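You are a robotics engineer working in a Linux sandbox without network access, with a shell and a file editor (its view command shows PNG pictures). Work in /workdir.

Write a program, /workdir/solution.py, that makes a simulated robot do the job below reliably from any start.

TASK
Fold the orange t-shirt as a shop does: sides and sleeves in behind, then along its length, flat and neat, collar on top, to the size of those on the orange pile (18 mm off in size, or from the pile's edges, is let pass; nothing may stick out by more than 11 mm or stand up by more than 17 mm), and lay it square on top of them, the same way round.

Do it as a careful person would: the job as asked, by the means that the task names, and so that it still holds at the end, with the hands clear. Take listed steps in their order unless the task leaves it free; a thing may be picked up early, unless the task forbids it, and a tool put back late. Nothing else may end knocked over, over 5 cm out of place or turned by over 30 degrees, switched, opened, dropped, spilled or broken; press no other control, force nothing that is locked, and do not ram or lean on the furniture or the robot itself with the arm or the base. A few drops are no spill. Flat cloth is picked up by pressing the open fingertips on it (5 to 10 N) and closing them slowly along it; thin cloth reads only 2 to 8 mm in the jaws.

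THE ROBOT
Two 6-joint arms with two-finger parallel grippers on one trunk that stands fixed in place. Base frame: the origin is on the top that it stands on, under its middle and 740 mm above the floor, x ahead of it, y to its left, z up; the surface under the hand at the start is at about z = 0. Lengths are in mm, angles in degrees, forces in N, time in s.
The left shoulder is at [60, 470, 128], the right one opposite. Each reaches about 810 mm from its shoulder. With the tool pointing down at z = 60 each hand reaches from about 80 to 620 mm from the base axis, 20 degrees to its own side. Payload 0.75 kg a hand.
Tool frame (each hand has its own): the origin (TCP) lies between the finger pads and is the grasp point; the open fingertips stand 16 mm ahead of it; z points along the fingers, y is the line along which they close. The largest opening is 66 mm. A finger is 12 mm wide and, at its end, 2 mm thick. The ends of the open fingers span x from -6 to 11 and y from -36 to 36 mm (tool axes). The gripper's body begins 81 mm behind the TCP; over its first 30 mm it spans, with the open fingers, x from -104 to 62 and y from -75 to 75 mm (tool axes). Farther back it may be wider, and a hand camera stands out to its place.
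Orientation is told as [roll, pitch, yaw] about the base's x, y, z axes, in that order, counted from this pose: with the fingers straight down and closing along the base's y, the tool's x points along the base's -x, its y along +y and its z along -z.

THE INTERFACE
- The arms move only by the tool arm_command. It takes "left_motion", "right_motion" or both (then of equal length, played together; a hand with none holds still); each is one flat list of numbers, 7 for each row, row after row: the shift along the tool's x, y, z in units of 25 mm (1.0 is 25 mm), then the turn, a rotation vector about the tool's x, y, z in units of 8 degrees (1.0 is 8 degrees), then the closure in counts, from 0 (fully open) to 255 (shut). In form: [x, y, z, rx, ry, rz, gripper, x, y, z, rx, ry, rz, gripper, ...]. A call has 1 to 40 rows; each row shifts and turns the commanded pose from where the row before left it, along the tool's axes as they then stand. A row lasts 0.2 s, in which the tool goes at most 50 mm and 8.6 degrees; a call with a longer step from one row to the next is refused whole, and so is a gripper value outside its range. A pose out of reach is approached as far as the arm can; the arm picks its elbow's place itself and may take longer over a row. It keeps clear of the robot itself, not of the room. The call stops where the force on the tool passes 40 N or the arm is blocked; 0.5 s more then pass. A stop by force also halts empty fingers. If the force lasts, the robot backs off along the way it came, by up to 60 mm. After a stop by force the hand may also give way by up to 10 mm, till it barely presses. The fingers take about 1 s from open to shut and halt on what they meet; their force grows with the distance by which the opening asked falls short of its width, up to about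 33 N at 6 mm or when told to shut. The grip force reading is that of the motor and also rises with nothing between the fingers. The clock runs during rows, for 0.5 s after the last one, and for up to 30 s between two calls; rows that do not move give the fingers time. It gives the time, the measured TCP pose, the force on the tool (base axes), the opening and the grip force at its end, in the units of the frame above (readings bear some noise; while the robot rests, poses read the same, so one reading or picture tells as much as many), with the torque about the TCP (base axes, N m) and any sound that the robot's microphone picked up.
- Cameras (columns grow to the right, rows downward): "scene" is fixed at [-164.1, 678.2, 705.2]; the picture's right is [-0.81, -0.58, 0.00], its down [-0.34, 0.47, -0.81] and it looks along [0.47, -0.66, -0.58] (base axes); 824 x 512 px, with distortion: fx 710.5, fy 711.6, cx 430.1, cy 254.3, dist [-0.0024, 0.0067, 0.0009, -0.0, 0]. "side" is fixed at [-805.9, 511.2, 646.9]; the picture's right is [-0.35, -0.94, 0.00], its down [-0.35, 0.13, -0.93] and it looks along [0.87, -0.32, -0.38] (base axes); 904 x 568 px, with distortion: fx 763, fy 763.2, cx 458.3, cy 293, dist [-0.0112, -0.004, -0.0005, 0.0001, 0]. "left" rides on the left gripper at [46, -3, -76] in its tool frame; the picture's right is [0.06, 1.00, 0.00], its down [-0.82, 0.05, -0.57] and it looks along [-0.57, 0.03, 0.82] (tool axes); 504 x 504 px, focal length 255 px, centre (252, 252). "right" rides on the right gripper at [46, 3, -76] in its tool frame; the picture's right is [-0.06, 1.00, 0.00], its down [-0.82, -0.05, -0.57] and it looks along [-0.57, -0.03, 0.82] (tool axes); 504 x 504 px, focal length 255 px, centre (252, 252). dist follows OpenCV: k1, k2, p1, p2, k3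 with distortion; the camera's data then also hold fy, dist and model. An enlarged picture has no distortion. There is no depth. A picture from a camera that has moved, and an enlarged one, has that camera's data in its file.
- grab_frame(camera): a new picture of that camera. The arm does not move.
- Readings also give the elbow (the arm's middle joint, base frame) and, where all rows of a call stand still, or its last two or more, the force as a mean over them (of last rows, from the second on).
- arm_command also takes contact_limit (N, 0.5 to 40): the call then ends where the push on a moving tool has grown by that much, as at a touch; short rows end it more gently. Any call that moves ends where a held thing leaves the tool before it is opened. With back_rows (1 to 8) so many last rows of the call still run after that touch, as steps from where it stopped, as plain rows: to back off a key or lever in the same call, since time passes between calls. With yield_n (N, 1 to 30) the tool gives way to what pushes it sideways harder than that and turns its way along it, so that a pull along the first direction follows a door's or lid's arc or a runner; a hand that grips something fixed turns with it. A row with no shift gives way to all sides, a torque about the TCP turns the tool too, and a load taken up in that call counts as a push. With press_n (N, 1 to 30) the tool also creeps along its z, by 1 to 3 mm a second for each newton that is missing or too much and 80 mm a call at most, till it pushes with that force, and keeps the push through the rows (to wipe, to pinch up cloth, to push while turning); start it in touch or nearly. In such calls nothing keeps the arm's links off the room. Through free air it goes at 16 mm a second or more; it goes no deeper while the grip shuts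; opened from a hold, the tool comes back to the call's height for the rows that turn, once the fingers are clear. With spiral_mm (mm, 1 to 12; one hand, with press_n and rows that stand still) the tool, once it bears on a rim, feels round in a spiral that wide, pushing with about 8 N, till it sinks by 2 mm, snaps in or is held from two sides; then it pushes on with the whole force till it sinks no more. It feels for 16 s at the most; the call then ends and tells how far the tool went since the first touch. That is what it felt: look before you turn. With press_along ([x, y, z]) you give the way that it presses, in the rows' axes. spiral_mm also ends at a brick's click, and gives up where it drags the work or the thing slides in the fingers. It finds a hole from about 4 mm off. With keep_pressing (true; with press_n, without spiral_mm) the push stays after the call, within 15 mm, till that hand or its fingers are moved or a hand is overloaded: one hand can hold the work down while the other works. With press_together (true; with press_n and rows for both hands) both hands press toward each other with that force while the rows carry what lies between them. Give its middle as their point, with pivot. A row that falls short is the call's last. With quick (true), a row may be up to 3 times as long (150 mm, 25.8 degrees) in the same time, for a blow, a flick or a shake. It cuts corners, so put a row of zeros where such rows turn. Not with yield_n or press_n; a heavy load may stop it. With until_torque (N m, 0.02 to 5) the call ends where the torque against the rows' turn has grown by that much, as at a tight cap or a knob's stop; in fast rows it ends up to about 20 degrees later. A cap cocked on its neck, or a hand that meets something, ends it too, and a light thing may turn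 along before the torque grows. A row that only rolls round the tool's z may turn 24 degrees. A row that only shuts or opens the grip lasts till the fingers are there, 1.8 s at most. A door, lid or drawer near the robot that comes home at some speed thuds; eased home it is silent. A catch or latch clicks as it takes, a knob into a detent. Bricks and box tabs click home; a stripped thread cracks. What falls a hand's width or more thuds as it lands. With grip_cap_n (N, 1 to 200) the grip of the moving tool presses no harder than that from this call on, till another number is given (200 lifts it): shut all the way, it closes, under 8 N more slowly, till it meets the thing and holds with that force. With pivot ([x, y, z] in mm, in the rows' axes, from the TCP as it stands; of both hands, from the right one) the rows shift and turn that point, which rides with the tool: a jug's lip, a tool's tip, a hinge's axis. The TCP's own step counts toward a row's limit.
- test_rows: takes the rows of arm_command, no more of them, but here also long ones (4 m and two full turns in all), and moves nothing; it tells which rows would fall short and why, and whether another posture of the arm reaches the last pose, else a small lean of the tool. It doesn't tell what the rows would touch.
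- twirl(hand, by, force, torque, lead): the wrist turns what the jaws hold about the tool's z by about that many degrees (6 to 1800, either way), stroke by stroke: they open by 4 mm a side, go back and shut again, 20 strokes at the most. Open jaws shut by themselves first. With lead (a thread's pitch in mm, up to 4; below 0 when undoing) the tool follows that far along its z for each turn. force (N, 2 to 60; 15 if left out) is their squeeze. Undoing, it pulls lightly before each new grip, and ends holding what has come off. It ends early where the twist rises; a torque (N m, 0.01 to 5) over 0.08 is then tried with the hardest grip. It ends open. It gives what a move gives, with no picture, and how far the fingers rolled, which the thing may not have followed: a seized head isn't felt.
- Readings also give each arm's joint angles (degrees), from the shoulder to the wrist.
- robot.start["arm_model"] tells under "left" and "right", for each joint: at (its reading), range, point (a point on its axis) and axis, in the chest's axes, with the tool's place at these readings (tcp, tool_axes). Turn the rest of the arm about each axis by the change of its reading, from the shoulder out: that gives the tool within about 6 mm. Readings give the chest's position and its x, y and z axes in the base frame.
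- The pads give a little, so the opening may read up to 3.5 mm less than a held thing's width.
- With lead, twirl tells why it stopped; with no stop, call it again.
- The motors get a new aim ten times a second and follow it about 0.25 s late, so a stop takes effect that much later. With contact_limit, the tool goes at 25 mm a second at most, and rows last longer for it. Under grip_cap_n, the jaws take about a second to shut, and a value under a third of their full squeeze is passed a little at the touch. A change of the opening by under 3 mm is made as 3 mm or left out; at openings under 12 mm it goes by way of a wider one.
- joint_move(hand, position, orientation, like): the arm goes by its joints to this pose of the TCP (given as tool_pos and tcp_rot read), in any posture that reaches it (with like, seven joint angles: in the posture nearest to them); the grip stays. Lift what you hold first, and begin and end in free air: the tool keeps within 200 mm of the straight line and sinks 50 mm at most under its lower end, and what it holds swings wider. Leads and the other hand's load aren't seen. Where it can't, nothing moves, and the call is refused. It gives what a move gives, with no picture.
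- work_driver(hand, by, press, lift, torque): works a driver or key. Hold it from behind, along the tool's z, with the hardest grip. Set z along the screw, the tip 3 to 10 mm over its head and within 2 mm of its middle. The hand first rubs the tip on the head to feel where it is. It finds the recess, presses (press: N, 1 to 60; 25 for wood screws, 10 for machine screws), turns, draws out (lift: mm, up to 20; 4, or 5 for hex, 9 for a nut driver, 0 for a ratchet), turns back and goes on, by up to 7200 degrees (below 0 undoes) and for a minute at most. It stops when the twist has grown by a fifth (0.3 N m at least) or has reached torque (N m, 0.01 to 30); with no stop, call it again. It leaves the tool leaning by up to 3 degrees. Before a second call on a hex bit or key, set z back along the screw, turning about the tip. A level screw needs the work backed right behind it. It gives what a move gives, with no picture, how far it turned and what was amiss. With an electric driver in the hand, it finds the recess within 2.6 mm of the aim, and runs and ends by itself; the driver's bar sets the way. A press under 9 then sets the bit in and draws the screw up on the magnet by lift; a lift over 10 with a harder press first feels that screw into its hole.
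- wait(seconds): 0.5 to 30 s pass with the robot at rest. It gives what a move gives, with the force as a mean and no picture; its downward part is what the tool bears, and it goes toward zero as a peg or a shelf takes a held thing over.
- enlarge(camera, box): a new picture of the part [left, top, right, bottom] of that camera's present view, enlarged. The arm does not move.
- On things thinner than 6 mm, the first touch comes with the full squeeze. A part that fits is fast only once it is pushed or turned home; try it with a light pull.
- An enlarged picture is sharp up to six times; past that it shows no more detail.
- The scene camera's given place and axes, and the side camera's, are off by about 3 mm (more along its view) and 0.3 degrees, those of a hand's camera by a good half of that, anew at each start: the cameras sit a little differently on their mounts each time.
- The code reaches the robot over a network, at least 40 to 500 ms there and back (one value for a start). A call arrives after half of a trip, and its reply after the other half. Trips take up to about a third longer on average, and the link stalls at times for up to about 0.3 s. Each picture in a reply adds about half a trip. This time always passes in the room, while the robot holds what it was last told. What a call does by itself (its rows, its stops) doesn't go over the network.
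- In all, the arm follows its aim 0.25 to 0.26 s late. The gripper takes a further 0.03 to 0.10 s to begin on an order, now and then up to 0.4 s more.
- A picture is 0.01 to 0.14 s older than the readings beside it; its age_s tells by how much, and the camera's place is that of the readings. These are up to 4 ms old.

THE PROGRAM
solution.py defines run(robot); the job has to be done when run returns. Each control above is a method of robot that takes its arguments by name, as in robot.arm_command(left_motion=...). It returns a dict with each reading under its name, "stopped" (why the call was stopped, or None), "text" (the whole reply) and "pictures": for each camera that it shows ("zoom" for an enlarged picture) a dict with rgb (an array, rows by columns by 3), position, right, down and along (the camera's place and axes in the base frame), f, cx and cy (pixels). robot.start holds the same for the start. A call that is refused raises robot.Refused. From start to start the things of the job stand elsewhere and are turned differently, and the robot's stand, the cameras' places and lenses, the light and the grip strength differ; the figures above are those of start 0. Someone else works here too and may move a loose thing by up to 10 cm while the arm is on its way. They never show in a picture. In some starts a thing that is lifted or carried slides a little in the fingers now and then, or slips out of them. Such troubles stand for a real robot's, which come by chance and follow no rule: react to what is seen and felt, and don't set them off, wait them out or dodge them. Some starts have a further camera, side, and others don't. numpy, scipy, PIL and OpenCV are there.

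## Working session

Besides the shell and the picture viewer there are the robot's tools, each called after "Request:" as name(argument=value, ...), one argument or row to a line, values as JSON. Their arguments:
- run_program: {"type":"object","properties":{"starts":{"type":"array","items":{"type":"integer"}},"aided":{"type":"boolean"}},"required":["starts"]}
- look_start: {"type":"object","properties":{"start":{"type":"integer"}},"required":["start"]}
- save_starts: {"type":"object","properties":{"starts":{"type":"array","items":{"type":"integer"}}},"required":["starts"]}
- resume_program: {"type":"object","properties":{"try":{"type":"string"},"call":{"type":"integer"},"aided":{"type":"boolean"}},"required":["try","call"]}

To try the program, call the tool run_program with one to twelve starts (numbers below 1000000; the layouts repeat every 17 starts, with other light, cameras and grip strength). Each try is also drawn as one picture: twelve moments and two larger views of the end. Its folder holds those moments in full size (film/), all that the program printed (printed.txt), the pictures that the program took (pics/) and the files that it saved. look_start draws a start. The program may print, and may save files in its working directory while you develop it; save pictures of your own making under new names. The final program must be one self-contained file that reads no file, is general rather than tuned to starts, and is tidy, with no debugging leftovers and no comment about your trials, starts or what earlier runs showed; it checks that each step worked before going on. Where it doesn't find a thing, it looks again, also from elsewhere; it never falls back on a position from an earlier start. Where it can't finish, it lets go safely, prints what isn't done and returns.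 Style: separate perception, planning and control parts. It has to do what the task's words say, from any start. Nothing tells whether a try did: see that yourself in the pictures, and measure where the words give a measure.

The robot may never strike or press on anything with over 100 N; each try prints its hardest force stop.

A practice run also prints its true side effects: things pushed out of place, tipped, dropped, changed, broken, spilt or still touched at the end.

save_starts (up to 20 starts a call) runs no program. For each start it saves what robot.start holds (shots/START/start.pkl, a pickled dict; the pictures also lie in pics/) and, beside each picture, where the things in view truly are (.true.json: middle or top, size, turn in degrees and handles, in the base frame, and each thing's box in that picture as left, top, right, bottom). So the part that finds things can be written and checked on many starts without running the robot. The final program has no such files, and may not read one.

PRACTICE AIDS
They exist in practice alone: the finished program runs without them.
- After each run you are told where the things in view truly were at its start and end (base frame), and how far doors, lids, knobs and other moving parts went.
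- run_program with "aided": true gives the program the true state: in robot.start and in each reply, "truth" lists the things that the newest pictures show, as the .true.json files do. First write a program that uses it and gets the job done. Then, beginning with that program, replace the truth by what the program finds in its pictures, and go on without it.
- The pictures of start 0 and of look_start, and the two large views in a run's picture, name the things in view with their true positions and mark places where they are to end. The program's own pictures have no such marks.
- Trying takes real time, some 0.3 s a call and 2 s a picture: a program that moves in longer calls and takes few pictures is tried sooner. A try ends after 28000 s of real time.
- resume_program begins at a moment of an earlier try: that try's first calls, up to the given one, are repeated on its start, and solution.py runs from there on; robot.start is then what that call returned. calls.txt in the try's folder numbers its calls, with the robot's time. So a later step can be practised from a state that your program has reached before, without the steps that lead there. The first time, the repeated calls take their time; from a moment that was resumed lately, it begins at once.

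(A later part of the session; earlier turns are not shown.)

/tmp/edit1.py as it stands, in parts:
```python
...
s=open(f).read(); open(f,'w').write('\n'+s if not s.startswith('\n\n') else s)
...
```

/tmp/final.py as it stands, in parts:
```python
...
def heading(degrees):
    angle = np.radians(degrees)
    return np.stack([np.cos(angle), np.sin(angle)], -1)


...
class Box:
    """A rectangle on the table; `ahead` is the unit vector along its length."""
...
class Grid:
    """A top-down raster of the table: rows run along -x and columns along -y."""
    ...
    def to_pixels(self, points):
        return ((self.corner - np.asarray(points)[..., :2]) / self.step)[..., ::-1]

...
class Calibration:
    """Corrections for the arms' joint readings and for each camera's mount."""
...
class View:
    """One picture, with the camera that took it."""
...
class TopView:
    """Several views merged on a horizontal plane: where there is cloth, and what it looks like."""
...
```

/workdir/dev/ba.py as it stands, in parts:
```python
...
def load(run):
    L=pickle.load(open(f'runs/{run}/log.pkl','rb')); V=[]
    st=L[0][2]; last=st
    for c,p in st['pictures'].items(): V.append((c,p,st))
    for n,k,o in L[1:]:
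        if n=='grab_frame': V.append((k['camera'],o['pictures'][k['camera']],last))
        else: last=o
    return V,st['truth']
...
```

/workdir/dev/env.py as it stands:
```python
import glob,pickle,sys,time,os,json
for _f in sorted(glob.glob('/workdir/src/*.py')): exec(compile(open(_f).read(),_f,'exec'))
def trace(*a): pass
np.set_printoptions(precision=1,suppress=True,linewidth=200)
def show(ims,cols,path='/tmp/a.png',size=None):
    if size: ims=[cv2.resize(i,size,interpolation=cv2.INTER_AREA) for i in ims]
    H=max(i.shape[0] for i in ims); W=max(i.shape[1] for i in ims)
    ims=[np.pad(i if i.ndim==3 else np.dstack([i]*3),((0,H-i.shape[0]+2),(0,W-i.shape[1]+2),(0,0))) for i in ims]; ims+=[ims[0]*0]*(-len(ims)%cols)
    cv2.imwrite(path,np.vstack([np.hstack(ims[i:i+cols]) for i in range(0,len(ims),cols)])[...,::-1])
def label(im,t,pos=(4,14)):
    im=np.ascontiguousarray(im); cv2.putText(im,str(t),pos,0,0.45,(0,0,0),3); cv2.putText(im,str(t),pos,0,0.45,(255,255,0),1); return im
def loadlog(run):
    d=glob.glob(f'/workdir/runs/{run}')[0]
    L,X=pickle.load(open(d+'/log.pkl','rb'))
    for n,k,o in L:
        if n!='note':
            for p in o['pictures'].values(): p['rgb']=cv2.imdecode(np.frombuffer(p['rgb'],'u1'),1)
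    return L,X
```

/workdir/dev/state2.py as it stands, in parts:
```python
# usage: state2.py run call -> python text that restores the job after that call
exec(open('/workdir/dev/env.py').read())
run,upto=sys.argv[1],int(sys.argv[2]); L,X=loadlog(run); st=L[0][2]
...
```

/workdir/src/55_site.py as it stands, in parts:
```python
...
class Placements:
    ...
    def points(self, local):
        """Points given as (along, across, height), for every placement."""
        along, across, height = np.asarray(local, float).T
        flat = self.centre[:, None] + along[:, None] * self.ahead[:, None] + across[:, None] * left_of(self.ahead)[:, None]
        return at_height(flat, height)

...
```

```bash
cd /workdir; cat dev/states.py; cat src/55_site.py
```

```text
# cache of all real inspections: top views with truth
exec(open('/workdir/dev/tops.py').read().split("if __name__")[0])
def states(run):
    f=f'/tmp/states_{run}.pkl'
    if not os.path.exists(f):
        out=[]
        for i in inspections(run):
            t=[t for t in i['truth'] or [] if t['name']=='orange t-shirt']; top=TopView(i['views'],pile=i['pile']); top.detail=None
            out.append(dict(run=run,call=i['call'],tag=i['tag'],top=top,pile=i['pile'],truth=t[0] if t else None))
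        pickle.dump(out,open(f,'wb'))
    return pickle.load(open(f,'rb'))
def allstates(pat): return [s for r in sorted(glob.glob('/workdir/runs/'+pat)) for s in states(r.split('/')[-1])]
def picture(s,px=255,span=680,marks=()):
    top=s['top']; P=top.grid.points()[top.mask]; c=(P.min(0)+P.max(0))/2; g=Grid(c-span/2,c+span/2,span/(px-1))
    im=cv2.remap(cv2.GaussianBlur(top.rgb,(0,0),0.5),top.grid.to_pixels(g.points()).astype('f4'),None,1)[:px,:px]; im=np.clip(im*(215/np.percentile(top.rgb[top.mask][:,0],70)),0,255).astype('u1')
    pt=lambda p:tuple(g.to_pixels(np.array(p,float)).round().astype(int).tolist())
    if s.get('truth'):
        for p,col in zip(s['truth']['own_corners']+[s['truth']['neck']],[(0,0,255)]*2+[(0,200,0)]*2+[(255,0,255)]): cv2.circle(im,pt(p),3,col,-1)
    for m,col in marks:
        if np.ndim(m)==1: cv2.circle(im,pt(m),6,col,1)
        else: cv2.polylines(im,[np.array([pt(p) for p in m],np.int32)],True,col,1)
    return label(im,f"{s['run'].replace('_start',':')} {s['call']} {s['tag']}")


# =============================================================================
# Planning: where to lay the cloth
# =============================================================================

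MIDDLE = np.array([330.0, 0.0])              # of the table that both hands reach
RELAYING = 3.0                               # the cost of moving the shirt in its first fold
HANGING_LENGTH = 555.0                       # of the shirt from one corner


class Reach:
    """How hard a place is for a hand: about the lean in degrees that it takes at the table, over 60 if it's too far."""
    HEIGHTS = np.arange(10.0, 611.0, 120.0)
    CLOSING_STEP = 15.0

    def __init__(self):
        self.grid = Grid((-200.0, -700.0), (900.0, 700.0), 20.0)
        self.strain = np.array([self._layer(z) for z in self.HEIGHTS])
        self.pinching = np.array([self._pinch_layer(closing) for closing in np.arange(0.0, 180.0, self.CLOSING_STEP)])

    def _pinch_layer(self, closing):
        lean, spin = (part.ravel() for part in np.meshgrid(np.arange(-52.5, 53.0, 7.5), [closing - 90.0, closing + 90.0]))
        points, cost = at_height(self.grid.points(), 0.0), np.full(self.grid.shape, np.inf)
        near = (norm(points - SHOULDER["left"]) < 800) & (points[..., 0] > 0)
        cost[near] = pinch_cost("left", points[near][:, None], spin, lean).min(1)
        return np.minimum(cost, 60.0 + 0.3 * ndimage.distance_transform_edt(np.isinf(cost)) * self.grid.step)

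    def pinch(self, hand, points, closing, leeway):
        """The cost of pinches at these points that close along these bearings, give or take `leeway`."""
        column, row = np.moveaxis(self.grid.to_pixels(points[..., :2] * [1, SIDE[hand]]), -1, 0)
        costs = []
        for off in np.arange(-leeway, leeway + 1.0, self.CLOSING_STEP):
            layer = np.round(SIDE[hand] * (closing + off) / self.CLOSING_STEP) % len(self.pinching)
            costs.append(ndimage.map_coordinates(self.pinching, [layer, row, column], order=1, mode="nearest") + (off / 30.0) ** 2)
        return np.min(costs, 0)

    def _layer(self, z):
        tips = at_height(self.grid.points(), z)
        outward = bearing(tips - SHOULDER["left"])
        most = np.interp(z, [10.0, 250.0, 450.0], [60.0, 95.0, 115.0])
        strain = np.full(self.grid.shape, np.nan)
        for lean, aside in itertools.product(np.linspace(0.0, most, 13), (0, -35, 35, -70, 70, 180)):
            todo = np.isnan(strain) & (norm(tips - SHOULDER["left"]) < 830)
            axes = leaned(heading(outward[todo] + aside) * lean, outward[todo])
            tcp = tips[todo] - TIP * axes[..., 2]
            able = joint_slack(inverse("left", tcp, axes) * [1, 1, 1, 1, 1, 0]) > 1.5
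            able[able] = clearance(tcp[able], axes[able]) > 6
            strain[todo] = np.where(able, lean * 60.0 / most, np.nan)
        beyond = ndimage.distance_transform_edt(np.isnan(strain)) * self.grid.step
        return np.where(np.isnan(strain), 58.0 + 0.5 * beyond, strain)

    def __call__(self, hand, points):
        column, row = np.moveaxis(self.grid.to_pixels(points[..., :2] * [1, SIDE[hand]]), -1, 0)
        level = (points[..., 2] - self.HEIGHTS[0]) / (self.HEIGHTS[1] - self.HEIGHTS[0])
        return ndimage.map_coordinates(self.strain, [level, row, column], order=1, mode="nearest")


def crossed_arms(line):
    """A cost for the bearing from the right hand to the left one."""
    return (np.maximum(np.abs(wrap(line - 90.0)) - 70.0, 0) / 15.0) ** 2


class Placements:
    """Many ways to lay a frame on the table, to be costed all at once."""

    def __init__(self, reach, centres, angles):
        self.reach = reach
        self.centre, self.angle = np.repeat(centres, len(angles), 0), np.tile(angles, len(centres))
        self.ahead = heading(self.angle)

    def points(self, local):
        """Points given as (along, across, height), for every placement."""
        along, across, height = np.asarray(local, float).T
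        flat = self.centre[:, None] + along[:, None] * self.ahead[:, None] + across[:, None] * left_of(self.ahead)[:, None]
        return at_height(flat, height)

    def best(self, cost):
        index = cost.argmin()
        return shirt_frame(self.centre[index], self.angle[index]), cost[index]

    def distance(self, frame):
        return norm(self.centre - frame.centre) + 200.0 * norm(self.ahead - frame.ahead)

    def strain(self, hand, local):
        """The cost of reaching all of these points."""
        need = self.reach(hand, self.points(local)).max(1)
        return (need / 40.0) ** 4 + (np.maximum(need - 52.0, 0) / 3.0) ** 2

    def crossing(self, hand, grips):
        """The cost of crossed arms when `hand` has the first of two grips."""
        return crossed_arms(self.angle + bearing(SIDE[hand] * (grips[0] - grips[1])))

    def drawing(self, hand, grips, way, depth, floor=0.0):
        """The cost of drawing out cloth along `way` that `hand` holds at the first grip, the other hand at the second."""
        return self.crossing(hand, grips) + sum(
            self.strain(who, [(*(grip - way * part * depth), floor + 20 + part * depth) for part in (0, 0.5, 1)]) / 2
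            for who, grip in zip((hand, OTHER[hand]), grips))


class Site:
    """The free part of the table, and the best places on it for each job."""

    def __init__(self, table, pile, home, reach):
        self.table, self.pile, self.home, self.reach = table, pile, home, reach
        self.grid = Grid((-400.0, -800.0), (1100.0, 800.0), 10.0)
        points = self.grid.points()
        self.to_edge = depth_inside(table, points)
        self.to_stand = np.min([norm(points) - 48.0] + [norm(points - SHOULDER[hand][:2]) - 110.0 for hand in HANDS], 0)
        self.to_things = np.minimum(self.to_stand, -depth_inside(pile.corners(), points))
        self.placements = Placements(reach, np.mgrid[130:620:16.0, -320:321:16.0].reshape(2, -1).T, np.arange(0.0, 360.0, 7.5))
        self.on_left = "left" if pile.ahead[0] > 0 else "right"      # the hand that has the shirt's left over the pile

    def above(self, place, gap):
        """The point this far above whatever lies at a place."""
        on_pile = depth_inside(self.pile.corners(30.0), place) > 0
        return at_height(place, gap + on_pile * (PILE_HEIGHT + 6.0))

    def room_for(self, centres):
        """The room that the pile would have at these places, from the robot's stand and the table's edge."""
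        rim = centres[..., None, :] + self.pile.covering(25.0) - self.pile.centre
        return np.minimum(self.grid.sample(self.to_stand, rim) - 22.0, self.grid.sample(self.to_edge, rim) - 10.0).min(-1)

    def sliding_cost(self, start, ends):
        """A cost for lack of room to slide the pile straight from one place to these others."""
        room = np.min([self.room_for(start + part * (ends - start)) for part in (0.25, 0.5, 0.75, 1.0)], 0)
        return (np.minimum(room - min(self.room_for(start), 0.0), 0.0) / 4.0) ** 2

    def parking(self, cloth):
        """The pile at a place on its own side where it leaves room to spread the shirt, which now lies at these places."""
        pile, side = self.pile, np.sign(self.home.centre[1])
        centres = np.vstack([pile.centre, np.mgrid[250:560:15.0, 300:560:15.0].reshape(2, -1).T * [1, side]])
        shifts = centres - pile.centre
        cost = norm((centres - [400.0, 540.0 * side]) / [120.0, 60.0]) ** 2 + 7.0 * (norm(shifts) > 0)
        swept = np.abs(pile.local(cloth - np.linspace(0.0, shifts, 5)[:, :, None])) - PILE_SIZE / 2
        gap = swept.max(-1).min(-1, initial=15.0)
        cost += self.sliding_cost(pile.centre, centres) + ((gap.min(0) - gap[0]) / 10.0) ** 2
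        return replace(pile, centre=centres[cost.argmin()])

    def crowding(self, points, from_things, from_edge):
        """A cost for points that are nearer than this to things or to the table's edge."""
        near = np.maximum(from_things - self.grid.sample(self.to_things, points), 0).max(-1)
        over = np.maximum(from_edge - self.grid.sample(self.to_edge, points), 0).max(-1)
        return (near / 15.0) ** 2 + (over / 15.0) ** 2

    def cloth_cost(self, along=(-np.inf, np.inf), across=(-np.inf, np.inf), from_things=18.0):
        """The cost of crowding the part of the flat shirt that lies within these limits."""
        cloth = np.vstack([PATTERN.points[::10], PATTERN_POLYGON, 0.7 * PATTERN.points[::16], 0.3 * PATTERN.points[::48]])
        cloth = np.clip(cloth, *np.array([along, across]).T)
        return self.crowding(self.placements.points(at_height(cloth, 0.0)), from_things, -5.0)

    @cache
    def taking_cost(self, hold, hand):
        """How ill each placement suits this hold, with `hand` at its first grip."""
        cost = self.placements.crossing(hand, hold.grips)
        for who, grip in zip((hand, OTHER[hand]), hold.grips):
            points = self.placements.points([at_height(grip, 0.0)])
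            cost = cost + self.reach.pinch(who, points[:, 0], self.placements.angle + hold.closing, hold.leeway)
            cost = cost + self.crowding(points, 45.0, 35.0)
        return cost

    @cache
    def laying_cost(self, hold, hand):
        """How ill each placement suits laying the shirt there by this hold, and the steps that follow."""
        cost = self.placements.drawing(hand, hold.grips, hold.way, hold.depth + 20.0)
        if hold is BY_SLEEVES:
            onward = [self.taking_cost(BY_HEM, who) for who in HANDS]
            return cost + self.cloth_cost(along=(-np.inf, 150.0)) + np.min(onward, 0)
        if hold is BY_HEM:
            onward = [self.taking_cost(side, who) + np.minimum(self.tucking_cost(side, who), self.for_first_fold(side, who)[1])
                      for side in BY_SIDE.values() for who in HANDS]
            return cost + 1.5 * self.cloth_cost(across=(-235.0, 235.0)) + np.min(onward, 0)
        return cost + self.finishing_cost(hold)

    @cache
    def tucking_cost(self, hold, hand):
        """The cost of folding the first side in where the shirt lies."""
        return self.placements.drawing(hand, hold.grips, hold.way, FLAP_DEPTH) + self.finishing_cost(hold)

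    @cache
    def finishing_cost(self, first):
        """How ill each placement suits the steps after the fold that this hold makes."""
        side = int(first.way[1])
        second = BY_SIDE[-side]
        tucking = [self.taking_cost(second, hand) + self.placements.drawing(hand, second.grips, second.way, FLAP_DEPTH) for hand in HANDS]
        across = sorted((side * PACKET_WIDTH / 2, -side * 235.0))
        return 2.0 * self.cloth_cost(across=across) + np.min(tucking, 0) + self.strip_cost()

    @cache
    def strip_cost(self):
        """How ill each placement suits the last fold, with the pile moved beside it."""
        places = self.placements
        cost = self.taking_cost(BY_WAIST, self.on_left) + 2.0 * self.cloth_cost(across=(-PACKET_WIDTH / 2, PACKET_WIDTH / 2))
        cost = cost + places.drawing(self.on_left, BY_WAIST.grips, BY_WAIST.way / 2, BY_WAIST.depth)
        cost = cost + (wrap(places.angle - bearing(self.pile.ahead)) / 60.0) ** 2
        good = np.argsort(cost)[:2500]
        strips = Box(places.centre[good, None], places.ahead[good, None], SHIRT_LENGTH + 20.0, PACKET_WIDTH + 20.0)
        staging = np.full(len(cost), 200.0)
        staging[good] = self.staging_costs(strips).min(1)
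        return cost + staging

    def suits_waist(self, strip):
        """Whether both hands can pinch the waist of a strip that comes to lie about here."""
        for shift, turned in itertools.product(20.0 * heading([0.0, 90.0, 180.0, 270.0]), (-4.0, 4.0)):
            grasp = Grasp(BY_WAIST, at_height(strip.point(*BY_WAIST.grips.T) + shift, 0.0), bearing(strip.ahead) + turned)
            if not any(cost < 30.0 for cost, _ in pinch_pairs(grasp.pinches(self.on_left), self.pile)):
                return False
        return True

    @cache
    def for_first_fold(self, hold, hand):
        """The best place to lay the shirt by a side, of those where its waist can be pinched later, and its cost."""
        cost = self.laying_cost(hold, hand)
        for _ in range(25):
            goal, least = self.placements.best(cost)
            if self.suits_waist(goal):
                return goal, least + RELAYING
            cost = cost + IMPOSSIBLE * (self.placements.distance(goal) < 35.0)
        return goal, IMPOSSIBLE

    @cache
    def stagings(self):
        """The best places for the pile to have the shirt laid on it with both hands: middles and costs."""
        pile = self.pile
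        centres = np.vstack([pile.centre, np.mgrid[120:620:15.0, -375:376:15.0].reshape(2, -1).T])
        grips = pair(WAIST_ALLOWANCE - PACKET_LENGTH / 2, BY_WAIST.grips[0, 1])
        places = Placements(self.reach, centres, [bearing(pile.ahead)])
        cost = 2.0 * places.drawing(self.on_left, grips, BY_WAIST.way, BY_WAIST.depth + 30.0, PILE_HEIGHT)
        for end in (pile.centre, self.home.centre):
            cost += self.sliding_cost(end, centres) + norm(centres - end) / 300.0 + (norm(centres - end) > 0)
        best = np.argsort(cost)[:400]
        return centres[best], cost[best]

    def staging_costs(self, strip):
        """The costs of those places when the pile has to get there past a strip."""
        centres, cost = self.stagings()
        room = np.min([strip.gap(replace(self.pile, centre=centres + part * (self.pile.centre - centres))) for part in (0, 0.25, 0.55)], 0)
        return cost + (np.maximum(20.0 - room, 0) / 6.0) ** 2

    def stagings_beside(self, strip, count=5):
        """The pile at the best of those places that differ, the best first."""
        centres, cost = self.stagings()[0], self.staging_costs(strip)
        for _ in range(count):
            best = centres[cost.argmin()]
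            yield replace(self.pile, centre=best)
            cost = cost + IMPOSSIBLE * (norm(centres - best) < 40.0)

    def grasp_cost(self, grasp, hand):
        cost = sum(pinch.cost(who, self.pile) for who, pinch in grasp.pinches(hand).items())
        return cost + crossed_arms(bearing(SIDE[hand] * (grasp.points[0] - grasp.points[1]))) + self.crowding(grasp.points, 25.0, 15.0)

    def for_shaking_out(self, span, depth=350.0):
        """Where to lay cloth held at two far corners: their middle and the way to draw it."""
        places, half = self.placements, span / 2
        cloth = [(0, across, 0) for across in np.linspace(-half, half, 7)]
        cloth += [(-part * depth, across * half, 0) for part in (0.35, 0.7, 1.0) for across in np.linspace(-1, 1, 5) * (1.05 - 0.45 * part)]
        cost = self.crowding(places.points(cloth), 15.0, -20.0) / 1.5 + self.crowding(places.points(at_height(pair(0.0, half), 0.0)), 55.0, 10.0)
        cost += self.crowding(places.points([(-0.85 * depth, across, 0) for across in (-170, 0, 170)]), 40.0, 35.0) / 2
        cost += np.min([places.strain(hand, [(-10, half, 10), (-300, 130, 10)]) + places.strain(OTHER[hand], [(-10, -half, 10), (-300, -130, 10)])
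                        + places.drawing(hand, pair(0.0, half), np.array([1.0, 0.0]), depth) for hand in HANDS], 0)
        return places.best(cost)[0]

    def for_drawing_out(self, hand):
        """Where to draw out cloth that hangs from one hand: the place of its tail and the way to go."""
        places, run = self.placements, HANGING_LENGTH
        cost = places.strain(hand, [(0, 0, run + 30), (run / 2, 0, run / 2 + 50), (run, 0, 80)]) / 2
        cost += places.strain(OTHER[hand], [(-20, 0, 10), (60, 60, 10), (60, -60, 10), (140, 0, 10)]) * 3
        cost += self.crowding(places.points([(along, 0, 0) for along in (0, 80, 160)]), 110.0, 100.0) / 6
        cost += self.crowding(places.points([(along, 0, 0) for along in np.linspace(200, run, 5)]), 50.0, 60.0) / 40
        cost += 2.0 * (1 - SIDE[hand] * places.ahead[:, 1]) ** 2
        return places.best(cost)[0]
```

```bash
cd /workdir; cat src/57_moves.py src/52_routes.py src/45_folded.py
```

```text
# =============================================================================
# Planning: whole moves
# =============================================================================

NEAR_ENOUGH = 22.0                           # to the place to which the pile is slid
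CREEP = 3.0


def plan_drawing_out(hand, tip, posture, line, pile):
    """The path on which one hand lifts the cloth till it hangs free and draws it out along a line."""
    end = at_height(line.point(HANGING_LENGTH, 0.0), 75.0)
    routes, _ = laying_routes({hand: tip}, {hand: end}, line.ahead, HANGING_LENGTH, run_up=0.0)
    turns = ease(np.linspace(0, 1.6, len(routes[hand]))) * wrap(bearing(end - SHOULDER[hand]) - posture[1]) * 0.7
    return plan_carry(routes, {hand: posture}, turns, pile)[0]


def plan_shaking_out(starts, span, frame, site):
    """The paths on which both hands lift the cloth, taut between them, and lay it out in a frame."""
    tips, postures = ({hand: start[k] for hand, start in starts.items()} for k in (0, 1))
    across = left_of(frame.ahead) * np.sign(frame.ahead[0]) * (span / 2 + TAUT)
    ends = {hand: site.above(frame.centre + SIDE[hand] * across, 10.0) for hand in HANDS}
    for run_up in (70.0, 25.0):
        routes, turns = laying_routes(tips, ends, frame.ahead, 360.0, run_up)
        paths, cost = plan_carry(routes, postures, turns, site.pile)
        if cost < AWKWARD:
            break
    return paths


def plan_lay(grasp, hand, middle, ahead, pile, floor=0.0, peels=(None,)):
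    """Paths that take the shirt up and draw it out till the hands are either side of `middle`; None if the arms can't."""
    hold, axes = grasp.hold, np.array([ahead, left_of(ahead)])
    span, line = norm(grasp.points[0] - grasp.points[1]), hold.grips[0] - hold.grips[1]
    slack = np.clip(norm(line) - span, 0.0, 16.0) if hold is BY_HEM else 0.0
    arm = unit(line) @ axes * ((span + slack) / 2 + (TAUT / 2 if hold is BY_WAIST else TAUT))
    ends = {who: at_height(middle + way * arm, floor + hold.touch.height) for who, way in ((hand, 1), (OTHER[hand], -1))}
    for run_up, peel in itertools.product(hold.run_ups, peels):
        routes, turns = laying_routes(grasp.tips(hand), ends, hold.way @ axes, hold.depth + grasp.more_depth, run_up, floor, peel)
        paths, cost = plan_pinch_and_carry(grasp.pinches(hand), routes, turns, pile)
        trace("lay plan", run_up, cost, turns[-1])  #dev
        if cost < AWKWARD:
            return paths
    return None


def plan_lay_in_frame(grasp, hand, goal, pile):
    return plan_lay(grasp, hand, goal.point(*grasp.hold.grips.mean(0) - 6.0 * grasp.hold.way), goal.ahead, pile)


def plan_tuck(grasp, hand, strip, pile):
    """Paths that fold a side in where the shirt lies; None if the arms can't."""
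    routes = tucking_routes(grasp.tips(hand), grasp.hold.way @ strip.axes(), grasp.hold.touch.height)
    paths, cost = plan_pinch_and_carry(grasp.pinches(hand), routes, 0.0, pile)
    trace("tuck plan", cost)  #dev
    return paths if cost < AWKWARD else None


def plan_stacking(grasp, hand, strip, pile, home):
    """Paths that lift the strip by its waist and lay it, doubled, on the pile; None if the arms can't.

    They allow for the shirt's creeping ahead a little when the pile is slid home.
    """
    back = home.centre - pile.centre
    middle = pile.point(WAIST_ALLOWANCE - PACKET_LENGTH / 2, 0.0) - CREEP * unit(back) * (norm(back) > NEAR_ENOUGH)
    peels = [part * BY_WAIST.depth * strip.ahead for part in (0.8, 0.4, 0.0)]
    return plan_lay(grasp, hand, middle, pile.ahead, pile, PILE_HEIGHT, peels)


def plan_drag(pile, goal, height, count=13):
    """The hand and the path that slide the pile to the goal, or half way, under the open fingertips; None if there is no way."""
    leans, best = np.arange(-45.0, 46.0, 3.75), (np.inf,)
    for shift in np.outer([1.0, 0.5], goal.centre - pile.centre):
        for hand, grip, spin in itertools.product(HANDS, np.mgrid[-50:51:25.0, -40:41:40.0].reshape(2, -1).T, np.arange(0.0, 360.0, 22.5)):
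            tips = at_height(np.linspace(0.0, shift, count) + pile.point(*grip), height)
            costs = pinch_cost(hand, tips[:, None], np.full((count, len(leans)), spin), np.tile(leans, (count, 1)))
            lead = grip @ pile.axes() - 15.0 * unit(shift)
            cost = costs.min(1).max() + (dot(lead, unit(shift)) / 50.0) ** 2 + (dot(lead, left_of(unit(shift))) / 25.0) ** 2
            if cost < best[0]:
                lean = ndimage.gaussian_filter1d(leans[costs.argmin(1)], 1.0, mode="nearest")
                best = cost, hand, Path(*fingertip_pose(tips, heading(spin) * lean[:, None], np.full(count, spin)))
        trace("drag plan", best[0], shift)  #dev
        if len(best) > 1:
            return best[1:]
    return None


def home_between(found, now):
    """Where a pile that has shifted since it was found is to end: between both places, unless someone has put it well aside."""
    back = found.centre - now.centre
    return replace(now, centre=now.centre + back / 2) if norm(back) < 60.0 else now

# =============================================================================
# Planning: where to hold the shirt, and the fingertips' routes
# =============================================================================

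SIDE_ALLOWANCE = 7.0                         # a fold comes to lie so far outside the pinches that made it
WAIST_ALLOWANCE = 32.0                       # the same for the thick fold across the strip
TAUT = 4.0                                   # each hand draws so much outward to keep the cloth between them straight


@dataclass(frozen=True)
class Touch:
    """How the fingers pinch cloth up and let it go."""
    opening: float = 33.0
    force: float = 10.0
    rows: int = 4                            # the time that they take to shut
    height: float = 12.0                     # at which they let go ...
    release: float = 36.0                    # ... by opening so far ...
    stroke: float = 0.0                      # ... and drawing on by so much, which smooths the edge


@dataclass(frozen=True, eq=False)
class Hold:
    """Two places in the pattern by which the shirt is taken up, and how it is laid down from them."""
    grips: np.ndarray
    way: np.ndarray                          # the direction in which the hands draw it out
    depth: float                             # how far it hangs down
    closing: float                           # the fingers close along this bearing in the pattern ...
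    leeway: float                            # ... give or take so much
    touch: Touch = Touch()
    run_ups: tuple = (60.0, 15.0)            # how far its lower end is drawn along the table, the best first
    speed: float = 45.0


def pair(along, across):
    return np.array([(along, across), (along, -across)])


def on_crease(along, side):
    return np.array([along, side * (half_width(along) - SIDE_ALLOWANCE)])


BY_SLEEVES = Hold(pair(111.0, 236.0), np.array([1.0, 0.0]), 353.0, 0.0, 75.0)
BY_HEM = Hold(pair(-221.0, 153.0), np.array([-1.0, 0.0]), 463.0, 0.0, 30.0, Touch(height=7.0, release=20.0, stroke=35.0))
BY_SIDE = {side: Hold(np.array([on_crease(203.0, side), on_crease(-230.0, side)]), np.array([0.0, side]), SLEEVE_TIP[1] + 100.0,
                      90.0, 15.0, Touch(height=14.0, release=30.0), (80.0, 45.0, 15.0), 40.0) for side in (1, -1)}
BY_WAIST = Hold(pair(3.0, STRIP_WIDTH / 2 - 36.0), np.array([-1.0, 0.0]), 247.0, 0.0, 15.0,
                Touch(opening=66.0, force=12.0, rows=7, height=22.0, release=30.0), (40.0, 15.0), 36.0)
FLAP_DEPTH = SLEEVE_TIP[1] - 100.0


@dataclass
class Grasp:
    """Where a hold's grips lie on the table, and the bearing along which the fingers close there."""
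    hold: Hold
    points: np.ndarray
    closing: float
    face_up: bool = True                     # how the shirt should lie after it is laid by this grasp
    more_leeway: float = 0.0                 # beyond that of the hold
    more_depth: float = 0.0

    def pinches(self, hand):
        """The pinches for both hands, when `hand` takes the first grip."""
        return {who: Pinch(point, self.closing, self.hold.leeway + self.more_leeway) for who, point in self.tips(hand).items()}

    def tips(self, hand):
        return dict(zip((hand, OTHER[hand]), self.points))

    def turned_over(self):
        return replace(self, points=self.points[::-1], face_up=not self.face_up)


def grasp_at(top, hold, frame, places, face_up=True):
    closing = bearing(frame.ahead) + hold.closing
    return Grasp(hold, np.array([fingers_fit(top, place, closing, hold.touch.opening) for place in places]), closing, face_up)


def tip_pinch(top, place, pointing):
    closing = bearing(pointing) + 90.0
    return Pinch(fingers_fit(top, place - 14.0 * pointing, closing, Touch.opening), closing, 90.0)


def corner_pinches(top):
    """Pinches at the corners of a heap, each with a score for how well its corner stands out."""
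    outline = Outline.of(top)
    sharp, pointing = outline.sharpness()
    score = 0.5 * sharp + norm(outline.points - outline.points.mean(0)) - 1000 * ~outline.real
    return [(score[k], tip_pinch(top, outline.points[k], pointing[k]))
            for k in np.nonzero(score == ndimage.maximum_filter1d(score, 15, mode="wrap"))[0]]


def tail_pinch(top, held):
    """The pinch at the end of the cloth that is farthest from where it is held."""
    outline = Outline.of(top)
    sharp, pointing = outline.sharpness()
    k = (norm(outline.points - held[:2]) + 0.15 * sharp - 1000 * ~outline.real).argmax()
    return tip_pinch(top, outline.points[k], pointing[k])


def spreading_grasps(seen, last_hold):
    """The grasps that bring the shirt nearer to lying flat with its front up, each with a cost for the steps left after it.

    The shirt is turned over by its sleeves, since turning it by the hem leaves the hem folded back.
    A narrow hem is taken only after the sleeves, since the shirt may else be folded along its length.
    """
    grasps = []
    hem = seen.hem if seen.hem and (seen.hem.width > 315.0 or last_hold is BY_SLEEVES) else None
    if hem:
        along, across = BY_HEM.grips[0]
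        grasp = grasp_at(seen.top, BY_HEM, hem, hem.point(*pair(along, across + hem.width / 2 - HEM_CORNER[1]).T), seen.face_up)
        onward = 0.0 if seen.face_up else 90.0
        grasps += [(onward, grasp), (onward + 20.0, replace(grasp, more_leeway=60.0))]
    frame = seen.collar or hem
    tips = [seen.matcher.sleeve_tip(frame, side) for side in (1, -1)] if frame else [None]
    if all(tip is not None for tip in tips):
        inward = (BY_SLEEVES.grips - pair(*SLEEVE_TIP)) @ frame.axes()
        sleeves = grasp_at(seen.top, BY_SLEEVES, frame, tips + inward, seen.face_up)
        sleeves.more_depth = np.clip(frame.local(sleeves.points)[:, 0].max() - BY_SLEEVES.grips[0, 0], 0.0, 45.0)
        grasps += [(35.0 if grasp.face_up else 80.0, grasp) for grasp in (sleeves, sleeves.turned_over())]
    return grasps


def side_grasp(top, strip, side):
    """The grasp along the crease that is still to be made on this side of a strip."""
    hem, shoulder = (cloth_ends(top, strip, on_crease(along, side)[1])[end] for end, along in enumerate((HEM_CORNER[0], SHOULDER_END[0])))
    return grasp_at(top, BY_SIDE[side], strip, [strip.point(*on_crease(along, side)) for along in (shoulder - 17.0, hem + 12.0)])


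def waist_grasp(top, strip):
    return grasp_at(top, BY_WAIST, strip, strip.point(*(BY_WAIST.grips + pair(0.0, (strip.width - STRIP_WIDTH) / 2)).T))


def laying_routes(tips, ends, way, depth, run_up, floor=0.0, peel=None, lift=14, descent=10):
    """Routes that lift the cloth till it hangs free, then draw it along `way` while they lower it to `ends`.

    With `peel` the hands first rise to the full height while they go along that vector.
    Returns the routes, and how far the line between the hands has turned at each of their points.
    """
    hands, way = list(tips), at_height(way, 0.0)
    first, last = np.array([tips[hand] for hand in hands]), np.array([ends[hand] for hand in hands])
    start, end = first.mean(0), last.mean(0)
    first_arm, last_arm = first[0] - start, last[0] - end
    top = at_height(end - way * (depth + run_up), floor + depth + 30.0)
    share = np.linspace(0.0, 1.0, lift + 1)
    if peel is None:
        rising = start + (top - start) * np.column_stack([share, share, np.sin(share * np.pi / 2)])
        turning = ease(share * 1.15)
    else:
        peeled = at_height(start[:2] + peel, depth)
        rising = np.vstack([np.linspace(start, peeled, lift // 2 + 1),
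                            peeled + (top - peeled) * np.column_stack([share, share, ease(2.5 * share)])[2::2]])
        turning = np.r_[np.zeros(lift // 2 + 1), ease(share[2::2])]
    middle = np.vstack([rising, np.linspace(top, end, descent + 1)[1:]])
    facing = SIDE[hands[0]] * 90.0
    turn_by = (wrap(bearing(last_arm) - facing) - wrap(bearing(first_arm) - facing)) * (len(hands) - 1)
    turns = np.r_[turning, np.ones(descent)] * turn_by
    settled = ease(np.arange(len(middle)) / 5.0)
    length = norm(first_arm[:2]) + settled * (norm(last_arm[:2]) - norm(first_arm[:2]))
    arms = at_height(heading(bearing(first_arm) + turns) * length[:, None], first_arm[2] + settled * (last_arm[2] - first_arm[2]))
    return {hand: middle + sign * arms for hand, sign in zip(hands, (1, -1))}, turns


def tucking_routes(tips, way, height, count=8):
    """Routes that lift a crease till the flap beyond it hangs free, and lay it back with the flap underneath."""
    middle, routes = np.mean(list(tips.values()), 0), {}
    for hand, tip in tips.items():
        taut = tip + TAUT * unit(tip - middle)
        top = taut + at_height(-way * FLAP_DEPTH, FLAP_DEPTH)
        routes[hand] = np.vstack([np.linspace(tip, top, count + 1), np.linspace(top, at_height(taut, height), count + 1)[1:]])
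    return routes


# =============================================================================
# Perception: the shirt while it is being folded
# =============================================================================

# With both sides folded in, the strip is so wide at its waist. It narrows towards the collar,
# since the shoulders open out a little while they hang free in the last fold.
STRIP_WIDTH, TAPER = 197.0, 0.01
OFF_SIZE, STICKING_OUT, STANDING_UP = 18.0, 11.0, 17.0      # what is let pass in the folded shirt


def half_width(along):
    return STRIP_WIDTH / 2 - TAPER * along


def straight_edge(top, frame, side):
    """The line that the outline follows along one side of a frame: offset, slope, and how far it strays; None if unseen."""
    if not top.shows_cloth():
        return None
    outline = Outline.of(top)
    along, across = (frame.local(outline.points) * [1, side]).T
    on_edge = outline.real & (side * outline.normals @ left_of(frame.ahead) > 0.7) & (along > -215) & (along < 190) & (across > 30)
    if on_edge.sum() < 50:
        return None
    along, across, weight = along[on_edge], across[on_edge], np.ones(on_edge.sum())
    for _ in range(5):
        slope, offset = np.polyfit(along, across, 1, w=weight)
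        misses = across - offset - slope * along
        weight = 1 / np.sqrt(1 + (misses / 3.0) ** 2)
    return offset, slope, np.percentile(np.abs(misses), 97)


def cloth_ends(top, frame, across):
    """How far along a frame the cloth begins and ends, at this distance from its middle line."""
    along = np.arange(-320.0, 321.0)
    covered = top.grid.sample(top.mask, frame.point(along[:, None], across + np.linspace(-10.0, 10.0, 5))).mean(1) > 0.5
    return along[covered][[0, -1]] if covered.any() else np.zeros(2)


def centred(top, strip):
    """The strip, slid along till it ends at the cloth's neck points, with the length that the cloth has."""
    hem, neck = np.mean([cloth_ends(top, strip, side * NECK_POINT[1]) for side in (1, -1)], 0) + [0.0, 3.0]
    return replace(strip, centre=strip.point(neck - NECK_POINT[0], 0.0), length=neck - hem)


def is_regular(top, strip, strays, leniency):
    """Whether a strip with such uneven creases is straight enough, has its full length and has the print in its middle."""
    disc = print_offset(top, strip)
    trace("regular", strip.length, strip.width, strays, disc)  #dev
    return disc is not None and (np.abs([*disc, strays, strip.length - SHIRT_LENGTH]) < leniency * np.array([16.0, 15.0, 14.0, 24.0])).all()


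def measure_half_folded(top, expected, side, leniency):
    """The strip that begins at the crease of a shirt with one side folded in; None if that fold is amiss."""
    crease = straight_edge(top, expected, side)
    if crease is None:
        return None
    offset, slope, strays = crease
    angle = bearing(expected.ahead) + side * np.degrees(np.arctan(slope + TAPER))
    strip = centred(top, Box(expected.point(0.0, side * (offset - STRIP_WIDTH / 2)), heading(angle), SHIRT_LENGTH, STRIP_WIDTH))
    hem, shoulder = cloth_ends(top, strip, -side * STRIP_WIDTH / 2)
    trace("half", offset, np.degrees(slope), hem, shoulder)  #dev
    return strip if is_regular(top, strip, strays, 1.1 * leniency) and shoulder - hem > 390.0 else None


def measure_strip(top, expected, leniency):
    """The strip that is left with both sides folded in; None if it isn't straight, even and of the right size."""
    edges = [straight_edge(top, expected, side) for side in (1, -1)]
    if None in edges:
        return None
    (left, left_slope, left_strays), (right, right_slope, right_strays) = edges
    angle = bearing(expected.ahead) + np.degrees(np.arctan((left_slope - right_slope) / 2))
    strip = centred(top, Box(expected.point(0.0, (left - right) / 2), heading(angle), SHIRT_LENGTH, left + right))
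    ends = np.array([HEM_CORNER[0], SHOULDER_END[0]])
    misfit = strip.width + (left_slope + right_slope) * ends - 2 * half_width(ends)
    trace("strip", strip.width + (left_slope + right_slope) * ends, misfit)  #dev
    sized = np.abs(misfit + 3.0).max() < 18.0 * leniency and abs(misfit.mean() + 3.0) < 12.0 * leniency
    return strip if is_regular(top, strip, max(left_strays, right_strays), leniency) and sized else None


def packet_fault(views, mark, pile):
    """What is amiss with the folded shirt that bears this print and should lie on the pile; None if nothing is."""
    if mark is None or mark.height < PILE_HEIGHT + 8.0:
        return "the shirt doesn't lie face up on the pile"
    if (np.abs(pile.local(mark.centre) - [DISC_ALONG - PACKET_LENGTH / 2, 0.0]) > 20.0).any() or mark.ahead @ pile.ahead < 0.6:
        return "the shirt doesn't lie square on the pile"
    over = np.maximum(overhangs(views, pile, PILE_HEIGHT + 6.0), overhangs(views, pile, 20.0) - 14.0)
    trace("over", over.max(1), np.percentile(over, 75, axis=1), overhangs(views, pile, 20.0).max(1))  #dev
    farthest, edges = over.max(1), np.percentile(over, 75, axis=1).clip(0.0)
    if (farthest > OFF_SIZE - 2.0).any() or (farthest.reshape(2, 2).sum(1) > OFF_SIZE + 2.0).any():
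        return "the shirt reaches too far over the pile's edges"
    if (farthest > edges + STICKING_OUT).any():
        return "a part of the shirt sticks out"
    surface = top_surface(views, pile)
    trace("surface", len(surface), np.percentile(surface[:, 2], [10, 50, 90, 99, 100]) if len(surface) else 0)  #dev
    if mark.height > LOADED_HEIGHT + 22.0 or find_humps(surface, STANDING_UP):
        return "the shirt doesn't lie flat"
    return None
```

```bash
cd /workdir; cat src/30_map.py; sed -n 1,200p src/20_camera.py | grep -n "class \|def " ; cat dev/tops.py | head -40; grep -h "^# inspect\|^# looked" runs/026_start103/trace.txt
```

```text
# =============================================================================
# Perception: the cloth from above
# =============================================================================

TABLE_GRID = Grid((-250.0, -700.0), (850.0, 700.0), 2.0)
# The part of a hand camera's picture that the open fingers leave free.
CLEAR_OF_FINGERS = np.array([(2, 2), (501, 2), (501, 218), (337, 184), (324, 228), (398, 450), (398, 501),
                             (96, 501), (96, 450), (181, 222), (174, 189), (2, 228)], np.int32)
HAND_WINDOW = cv2.fillPoly(np.zeros((504, 504), np.uint8), [CLEAR_OF_FINGERS], 1)


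class TopView:
    """Several views merged on a horizontal plane: where there is cloth, and what it looks like."""

    def __init__(self, views, grid=TABLE_GRID, z=3.0, pile=None):
        self.grid, self.pile = grid, pile
        points = at_height(grid.points(), z)
        self.rgb = np.zeros(grid.shape + (3,), np.uint8)
        self.detail, cloth, bare = np.zeros((3,) + grid.shape, np.float32)
        self.seen = np.zeros(grid.shape, bool)
        for view in views:
            orange, usable = is_orange(view.rgb), usable_pixels(view, pile)
            pixels = view.project(points).astype(np.float32)
            layers = np.dstack([orange & usable, ~orange & ~is_dark(view.rgb) & usable, usable]).astype(np.float32)
            is_cloth, is_bare, is_seen = np.moveaxis(cv2.remap(layers, pixels, None, cv2.INTER_LINEAR), -1, 0)
            sight = view.position - points
            detail = view.focal[0] * sight[..., 2] ** 2 / norm(sight) ** 3 * (is_seen > 0.5)
            detail *= np.where(is_cloth + is_bare > 0.5, 1.0, 0.3)
            cloth += is_cloth * detail ** 2
            bare += is_bare * detail ** 2
            better = detail > self.detail
            self.rgb[better] = cv2.remap(view.rgb, pixels, None, cv2.INTER_LINEAR)[better]
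            self.detail[better] = detail[better]
        self.seen = self.detail > 0
        self.orange = cloth > 1.5 * bare
        self.cloth = ndimage.binary_fill_holes(grid.morph(self.orange, cv2.MORPH_CLOSE, 3))
        self.mask = largest_patch(self.cloth)

    def shows_cloth(self, area=8000.0):
        return self.mask.sum() * self.grid.step ** 2 > area

    def places(self):
        return self.grid.points()[self.mask][::150]

    def unseen_rim(self):
        """The places next to the cloth that no view shows, but for those that the pile hides."""
        places = self.grid.points()[self.grid.morph(self.mask, cv2.MORPH_DILATE, 8) & ~self.seen & ~self.mask]
        return places[(depth_inside(self.pile.corners(45.0), places) < 0) & (norm(places) > 70.0)]


def usable_pixels(view, pile):
    """The pixels of a view that neither the fingers nor the pile fill."""
    usable = HAND_WINDOW.copy() if view.name in HANDS and view.whole else np.ones(view.rgb.shape[:2], np.uint8)
    if pile is not None:
        solid = np.concatenate([at_height(pile.corners(14), z) for z in (0.0, 44.0)])
        if ((solid - view.position) @ view.axes[:, 2] > 20).all():
            cv2.fillConvexPoly(usable, cv2.convexHull(view.project(solid).astype(np.int32)), 0)
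    return usable > 0


def largest_patch(mask):
    labels, count = ndimage.label(mask)
    return labels == 1 + np.bincount(labels.ravel())[1:].argmax() if count else mask


def find_table(views):
    """The table top as a convex, anticlockwise polygon: what has the colour of the ground before the robot."""
    grid = Grid((-350.0, -850.0), (1000.0, 850.0), 6.0)
    x, y = np.moveaxis(grid.points(), -1, 0)
    before_robot = (x > 80) & (x < 450) & (np.abs(y) < 350)
    votes, seen = np.zeros(grid.shape), np.zeros(grid.shape)
    for view in views:
        rgb = view.top_down(cv2.GaussianBlur(view.rgb, (0, 0), 1.2), grid, 0.0)
        free = HAND_WINDOW & ~cv2.dilate(is_orange(view.rgb).astype(np.uint8), np.ones((7, 7), np.uint8))
        free = view.top_down(free * 255, grid, 0.0) > 250
        sample = free & before_robot & ~is_dark(rgb)
        if sample.sum() > 500:
            shade = np.log(rgb + 4.0).mean(-1)
            tint = np.log(rgb + 4.0) - shade[..., None]
            votes += free & (norm(tint - np.median(tint[sample], 0)) < 0.045) & (np.abs(shade - np.median(shade[sample])) < 0.55)
            seen += free
    top = largest_patch(grid.morph(votes > 0.55 * seen, cv2.MORPH_OPEN, 20))
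    hull = cv2.convexHull(grid.points()[top].astype(np.float32))
    return cv2.approxPolyDP(hull, 10.0, True)[:, 0].astype(float)
6:class Grid:
9:    def __init__(self, low, high, step):
14:    def to_table(self, pixels):
17:    def to_pixels(self, points):
20:    def points(self):
24:    def fill(self, polygon):
29:    def sample(self, image, points):
33:    def disc(self, radius):
37:    def morph(self, mask, operation, radius):
41:def is_orange(rgb):
46:def is_dark(rgb):
50:class Calibration:
56:    def __init__(self, start):
67:    def joint_offsets(self, hand):
70:    def camera_on_tool(self, hand, tcp, axes):
74:    def camera_pose(self, name, position, axes):
85:def read_pose(reading, hand):
90:def told_pose(picture):
95:class View:
98:    def __init__(self, name, picture, calibration):
110:    def recalibrate(self, calibration):
113:    def project(self, points):
118:    def shows(self, point):
123:    def rays(self, pixels):
127:    def on_plane(self, pixels, z):
131:    def top_down(self, image, grid, z, outside=0):
137:def cloth_features(view, height=35.0):
162:def match_features(first, second, most=40):
174:def calibrate(calibration, views):
187:    def mismatch(values):
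# usage: tops.py run-glob... : sheets of the top views at each inspect
exec(open('/workdir/dev/sheet.py').read())
def inspections(run):
    L,X=loadlog(run); c=Calibration(L[0][2])
    if 'cal' in X: c.values=X['cal']
    pile=Box(*[X['pile'][k] for k in('centre','ahead','length','width')]) if 'pile' in X else None
    views=[]; out=[]; n=0; truth=None
    for name,k,o in L[1:]:
        if name!='note':
            n+=1
            if name in('grab_frame','enlarge'): views.append(View(k['camera'],list(o['pictures'].values())[0],c)); truth=o.get('truth')
        elif o.startswith(('inspect','tail')):
            w=o.split(); m=int(w[-1]); out.append(dict(call=n,tag=w[-2],views=views[-m:],truth=truth,pile=pile))
    return out
def draw(i,lo=(0,-400),hi=(760,400),scale=1.0,withpile=False):
    top=TopView(i['views'],pile=None if withpile else i['pile']); im=top.rgb.copy()
    t=[t for t in i['truth'] or [] if t['name']=='orange t-shirt']
    if t:
        for p,col in zip(t[0]['own_corners']+[t[0]['neck']],[(0,0,255)]*2+[(0,200,0)]*2+[(255,0,255)]):
            cv2.circle(im,tuple(top.grid.to_pixels(np.array(p)).round().astype(int).tolist()),4,col,-1)
    im=crop(im,top.grid,lo,hi)
    return cv2.resize(im,None,fx=scale,fy=scale,interpolation=cv2.INTER_AREA)
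if __name__=='__main__':
    rows=[]
    for run in sys.argv[2:]:
        I=[i for i in inspections(run) if i['tag']!='tail']
        rows.append([label(draw(i,lo=(-20,-400),hi=(740,400),scale=float(sys.argv[1])),f"{run.split('start')[1]} {i['call']} {i['tag']}") for i in I])
    n=min(max(map(len,rows)),int(1560/(rows[0][0].shape[1]+2))); show([r[k] if k<len(r) else r[0]*0 for r in rows for k in range(-(-len(r)//n)*n)],n)
# inspect shake 4 [387.2, 551.6] 148.2
# inspect hem 4 [387.2, 551.6] 148.2
# inspect first 4 [387.2, 551.6] 148.2
# inspect strip 4 [387.2, 551.6] 148.2
# looked stacked 6 [507.1, 114.8] 146.6
# looked patted 6 [507.1, 114.8] 146.6
# looked back 6 [503.0, 206.9] 146.6
```

```bash
cd /workdir; cat > dev/st.py <<'EOF'
# cached inspections of unaided e9 logs
exec(open('/workdir/dev/env.py').read()); import multiprocessing as mp
def inspections(run):
    L,X=loadlog(run); c=Calibration(L[0][2])
    if 'cal' in X: c.values=X['cal']
    views=[]; out=[]; n=0; t=0
    for name,k,o in L[1:]:
        if name!='note':
            n+=1; t=o.get('time_s',t)
            if name in('grab_frame','enlarge'): views.append(View(k['camera'],list(o['pictures'].values())[0],c))
        elif o.startswith(('inspect','looked')):
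            w=re.sub(r'[\[\],]',' ',o).split(); m=int(w[2]); pile=Box(np.array([float(w[3]),float(w[4])]),heading(float(w[5])),*PILE_SIZE)
            out.append(dict(run=run,call=n,t=t,kind=w[0],tag=w[1],views=views[-m:],pile=pile))
    return out
def states(run):
    f=f'/tmp/st_{run}.pkl'
    if not os.path.exists(f):
        out=[]
        for i in inspections(run):
            if i['kind']=='inspect':
                i['top']=TopView(i['views'],z={'first':6.,'strip':9.}.get(i['tag'],3.),pile=i['pile']); i['top'].detail=None; i['views']=None
            out.append(i)
        pickle.dump(out,open(f,'wb'))
    return pickle.load(open(f,'rb'))
def runs_of(*pats): return [r.split('/')[-1] for p in pats for r in sorted(glob.glob('/workdir/runs/'+p),key=lambda r:int(r.split('start')[1]))]
def picture(s,px=255,span=680,marks=(),centre=None):
    top=s['top']; P=top.grid.points()[top.mask]; c=(P.min(0)+P.max(0))/2 if centre is None else np.array(centre,float); g=Grid(c-span/2,c+span/2,span/(px-1))
    im=cv2.remap(cv2.GaussianBlur(top.rgb,(0,0),0.5),top.grid.to_pixels(g.points()).astype('f4'),None,1)[:px,:px]; im=np.clip(im*(215/np.percentile(top.rgb[top.mask][:,0],70)),0,255).astype('u1')
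    pt=lambda p:tuple(g.to_pixels(np.array(p,float)[:2]).round().astype(int).tolist())
    for m,col in marks:
        if np.ndim(m)==1: cv2.circle(im,pt(m),4,col,1)
        else: cv2.polylines(im,[np.array([pt(p) for p in m],np.int32)],True,col,1)
    return label(im,f"{s['run'].split('start')[1]} c{s['call']} t{s['t']:.0f} {s['tag']}")
EOF
cat > dev/seq.py <<'EOF'
# usage: seq.py px run-globs : all inspections in rows
exec(open('/workdir/dev/st.py').read())
px=int(sys.argv[1]); runs=runs_of(*sys.argv[2:])
def go(r): return [picture(s,px,720) for s in states(r) if s['kind']=='inspect' and s['top'].mask.sum()>100]
with mp.get_context('fork').Pool(2) as p: R=[r for r in p.map(go,runs,1) if r]
n=1560//(px+2); show([r[k] if k<len(r) else r[0]*0 for r in R for k in range(-(-len(r)//n)*n)],n)
EOF
export OMP_NUM_THREADS=1; time python3 dev/seq.py 256 026_start102 026_start111
```

```text
real	0m5.360s
user	0m8.092s
sys	0m0.774s
```

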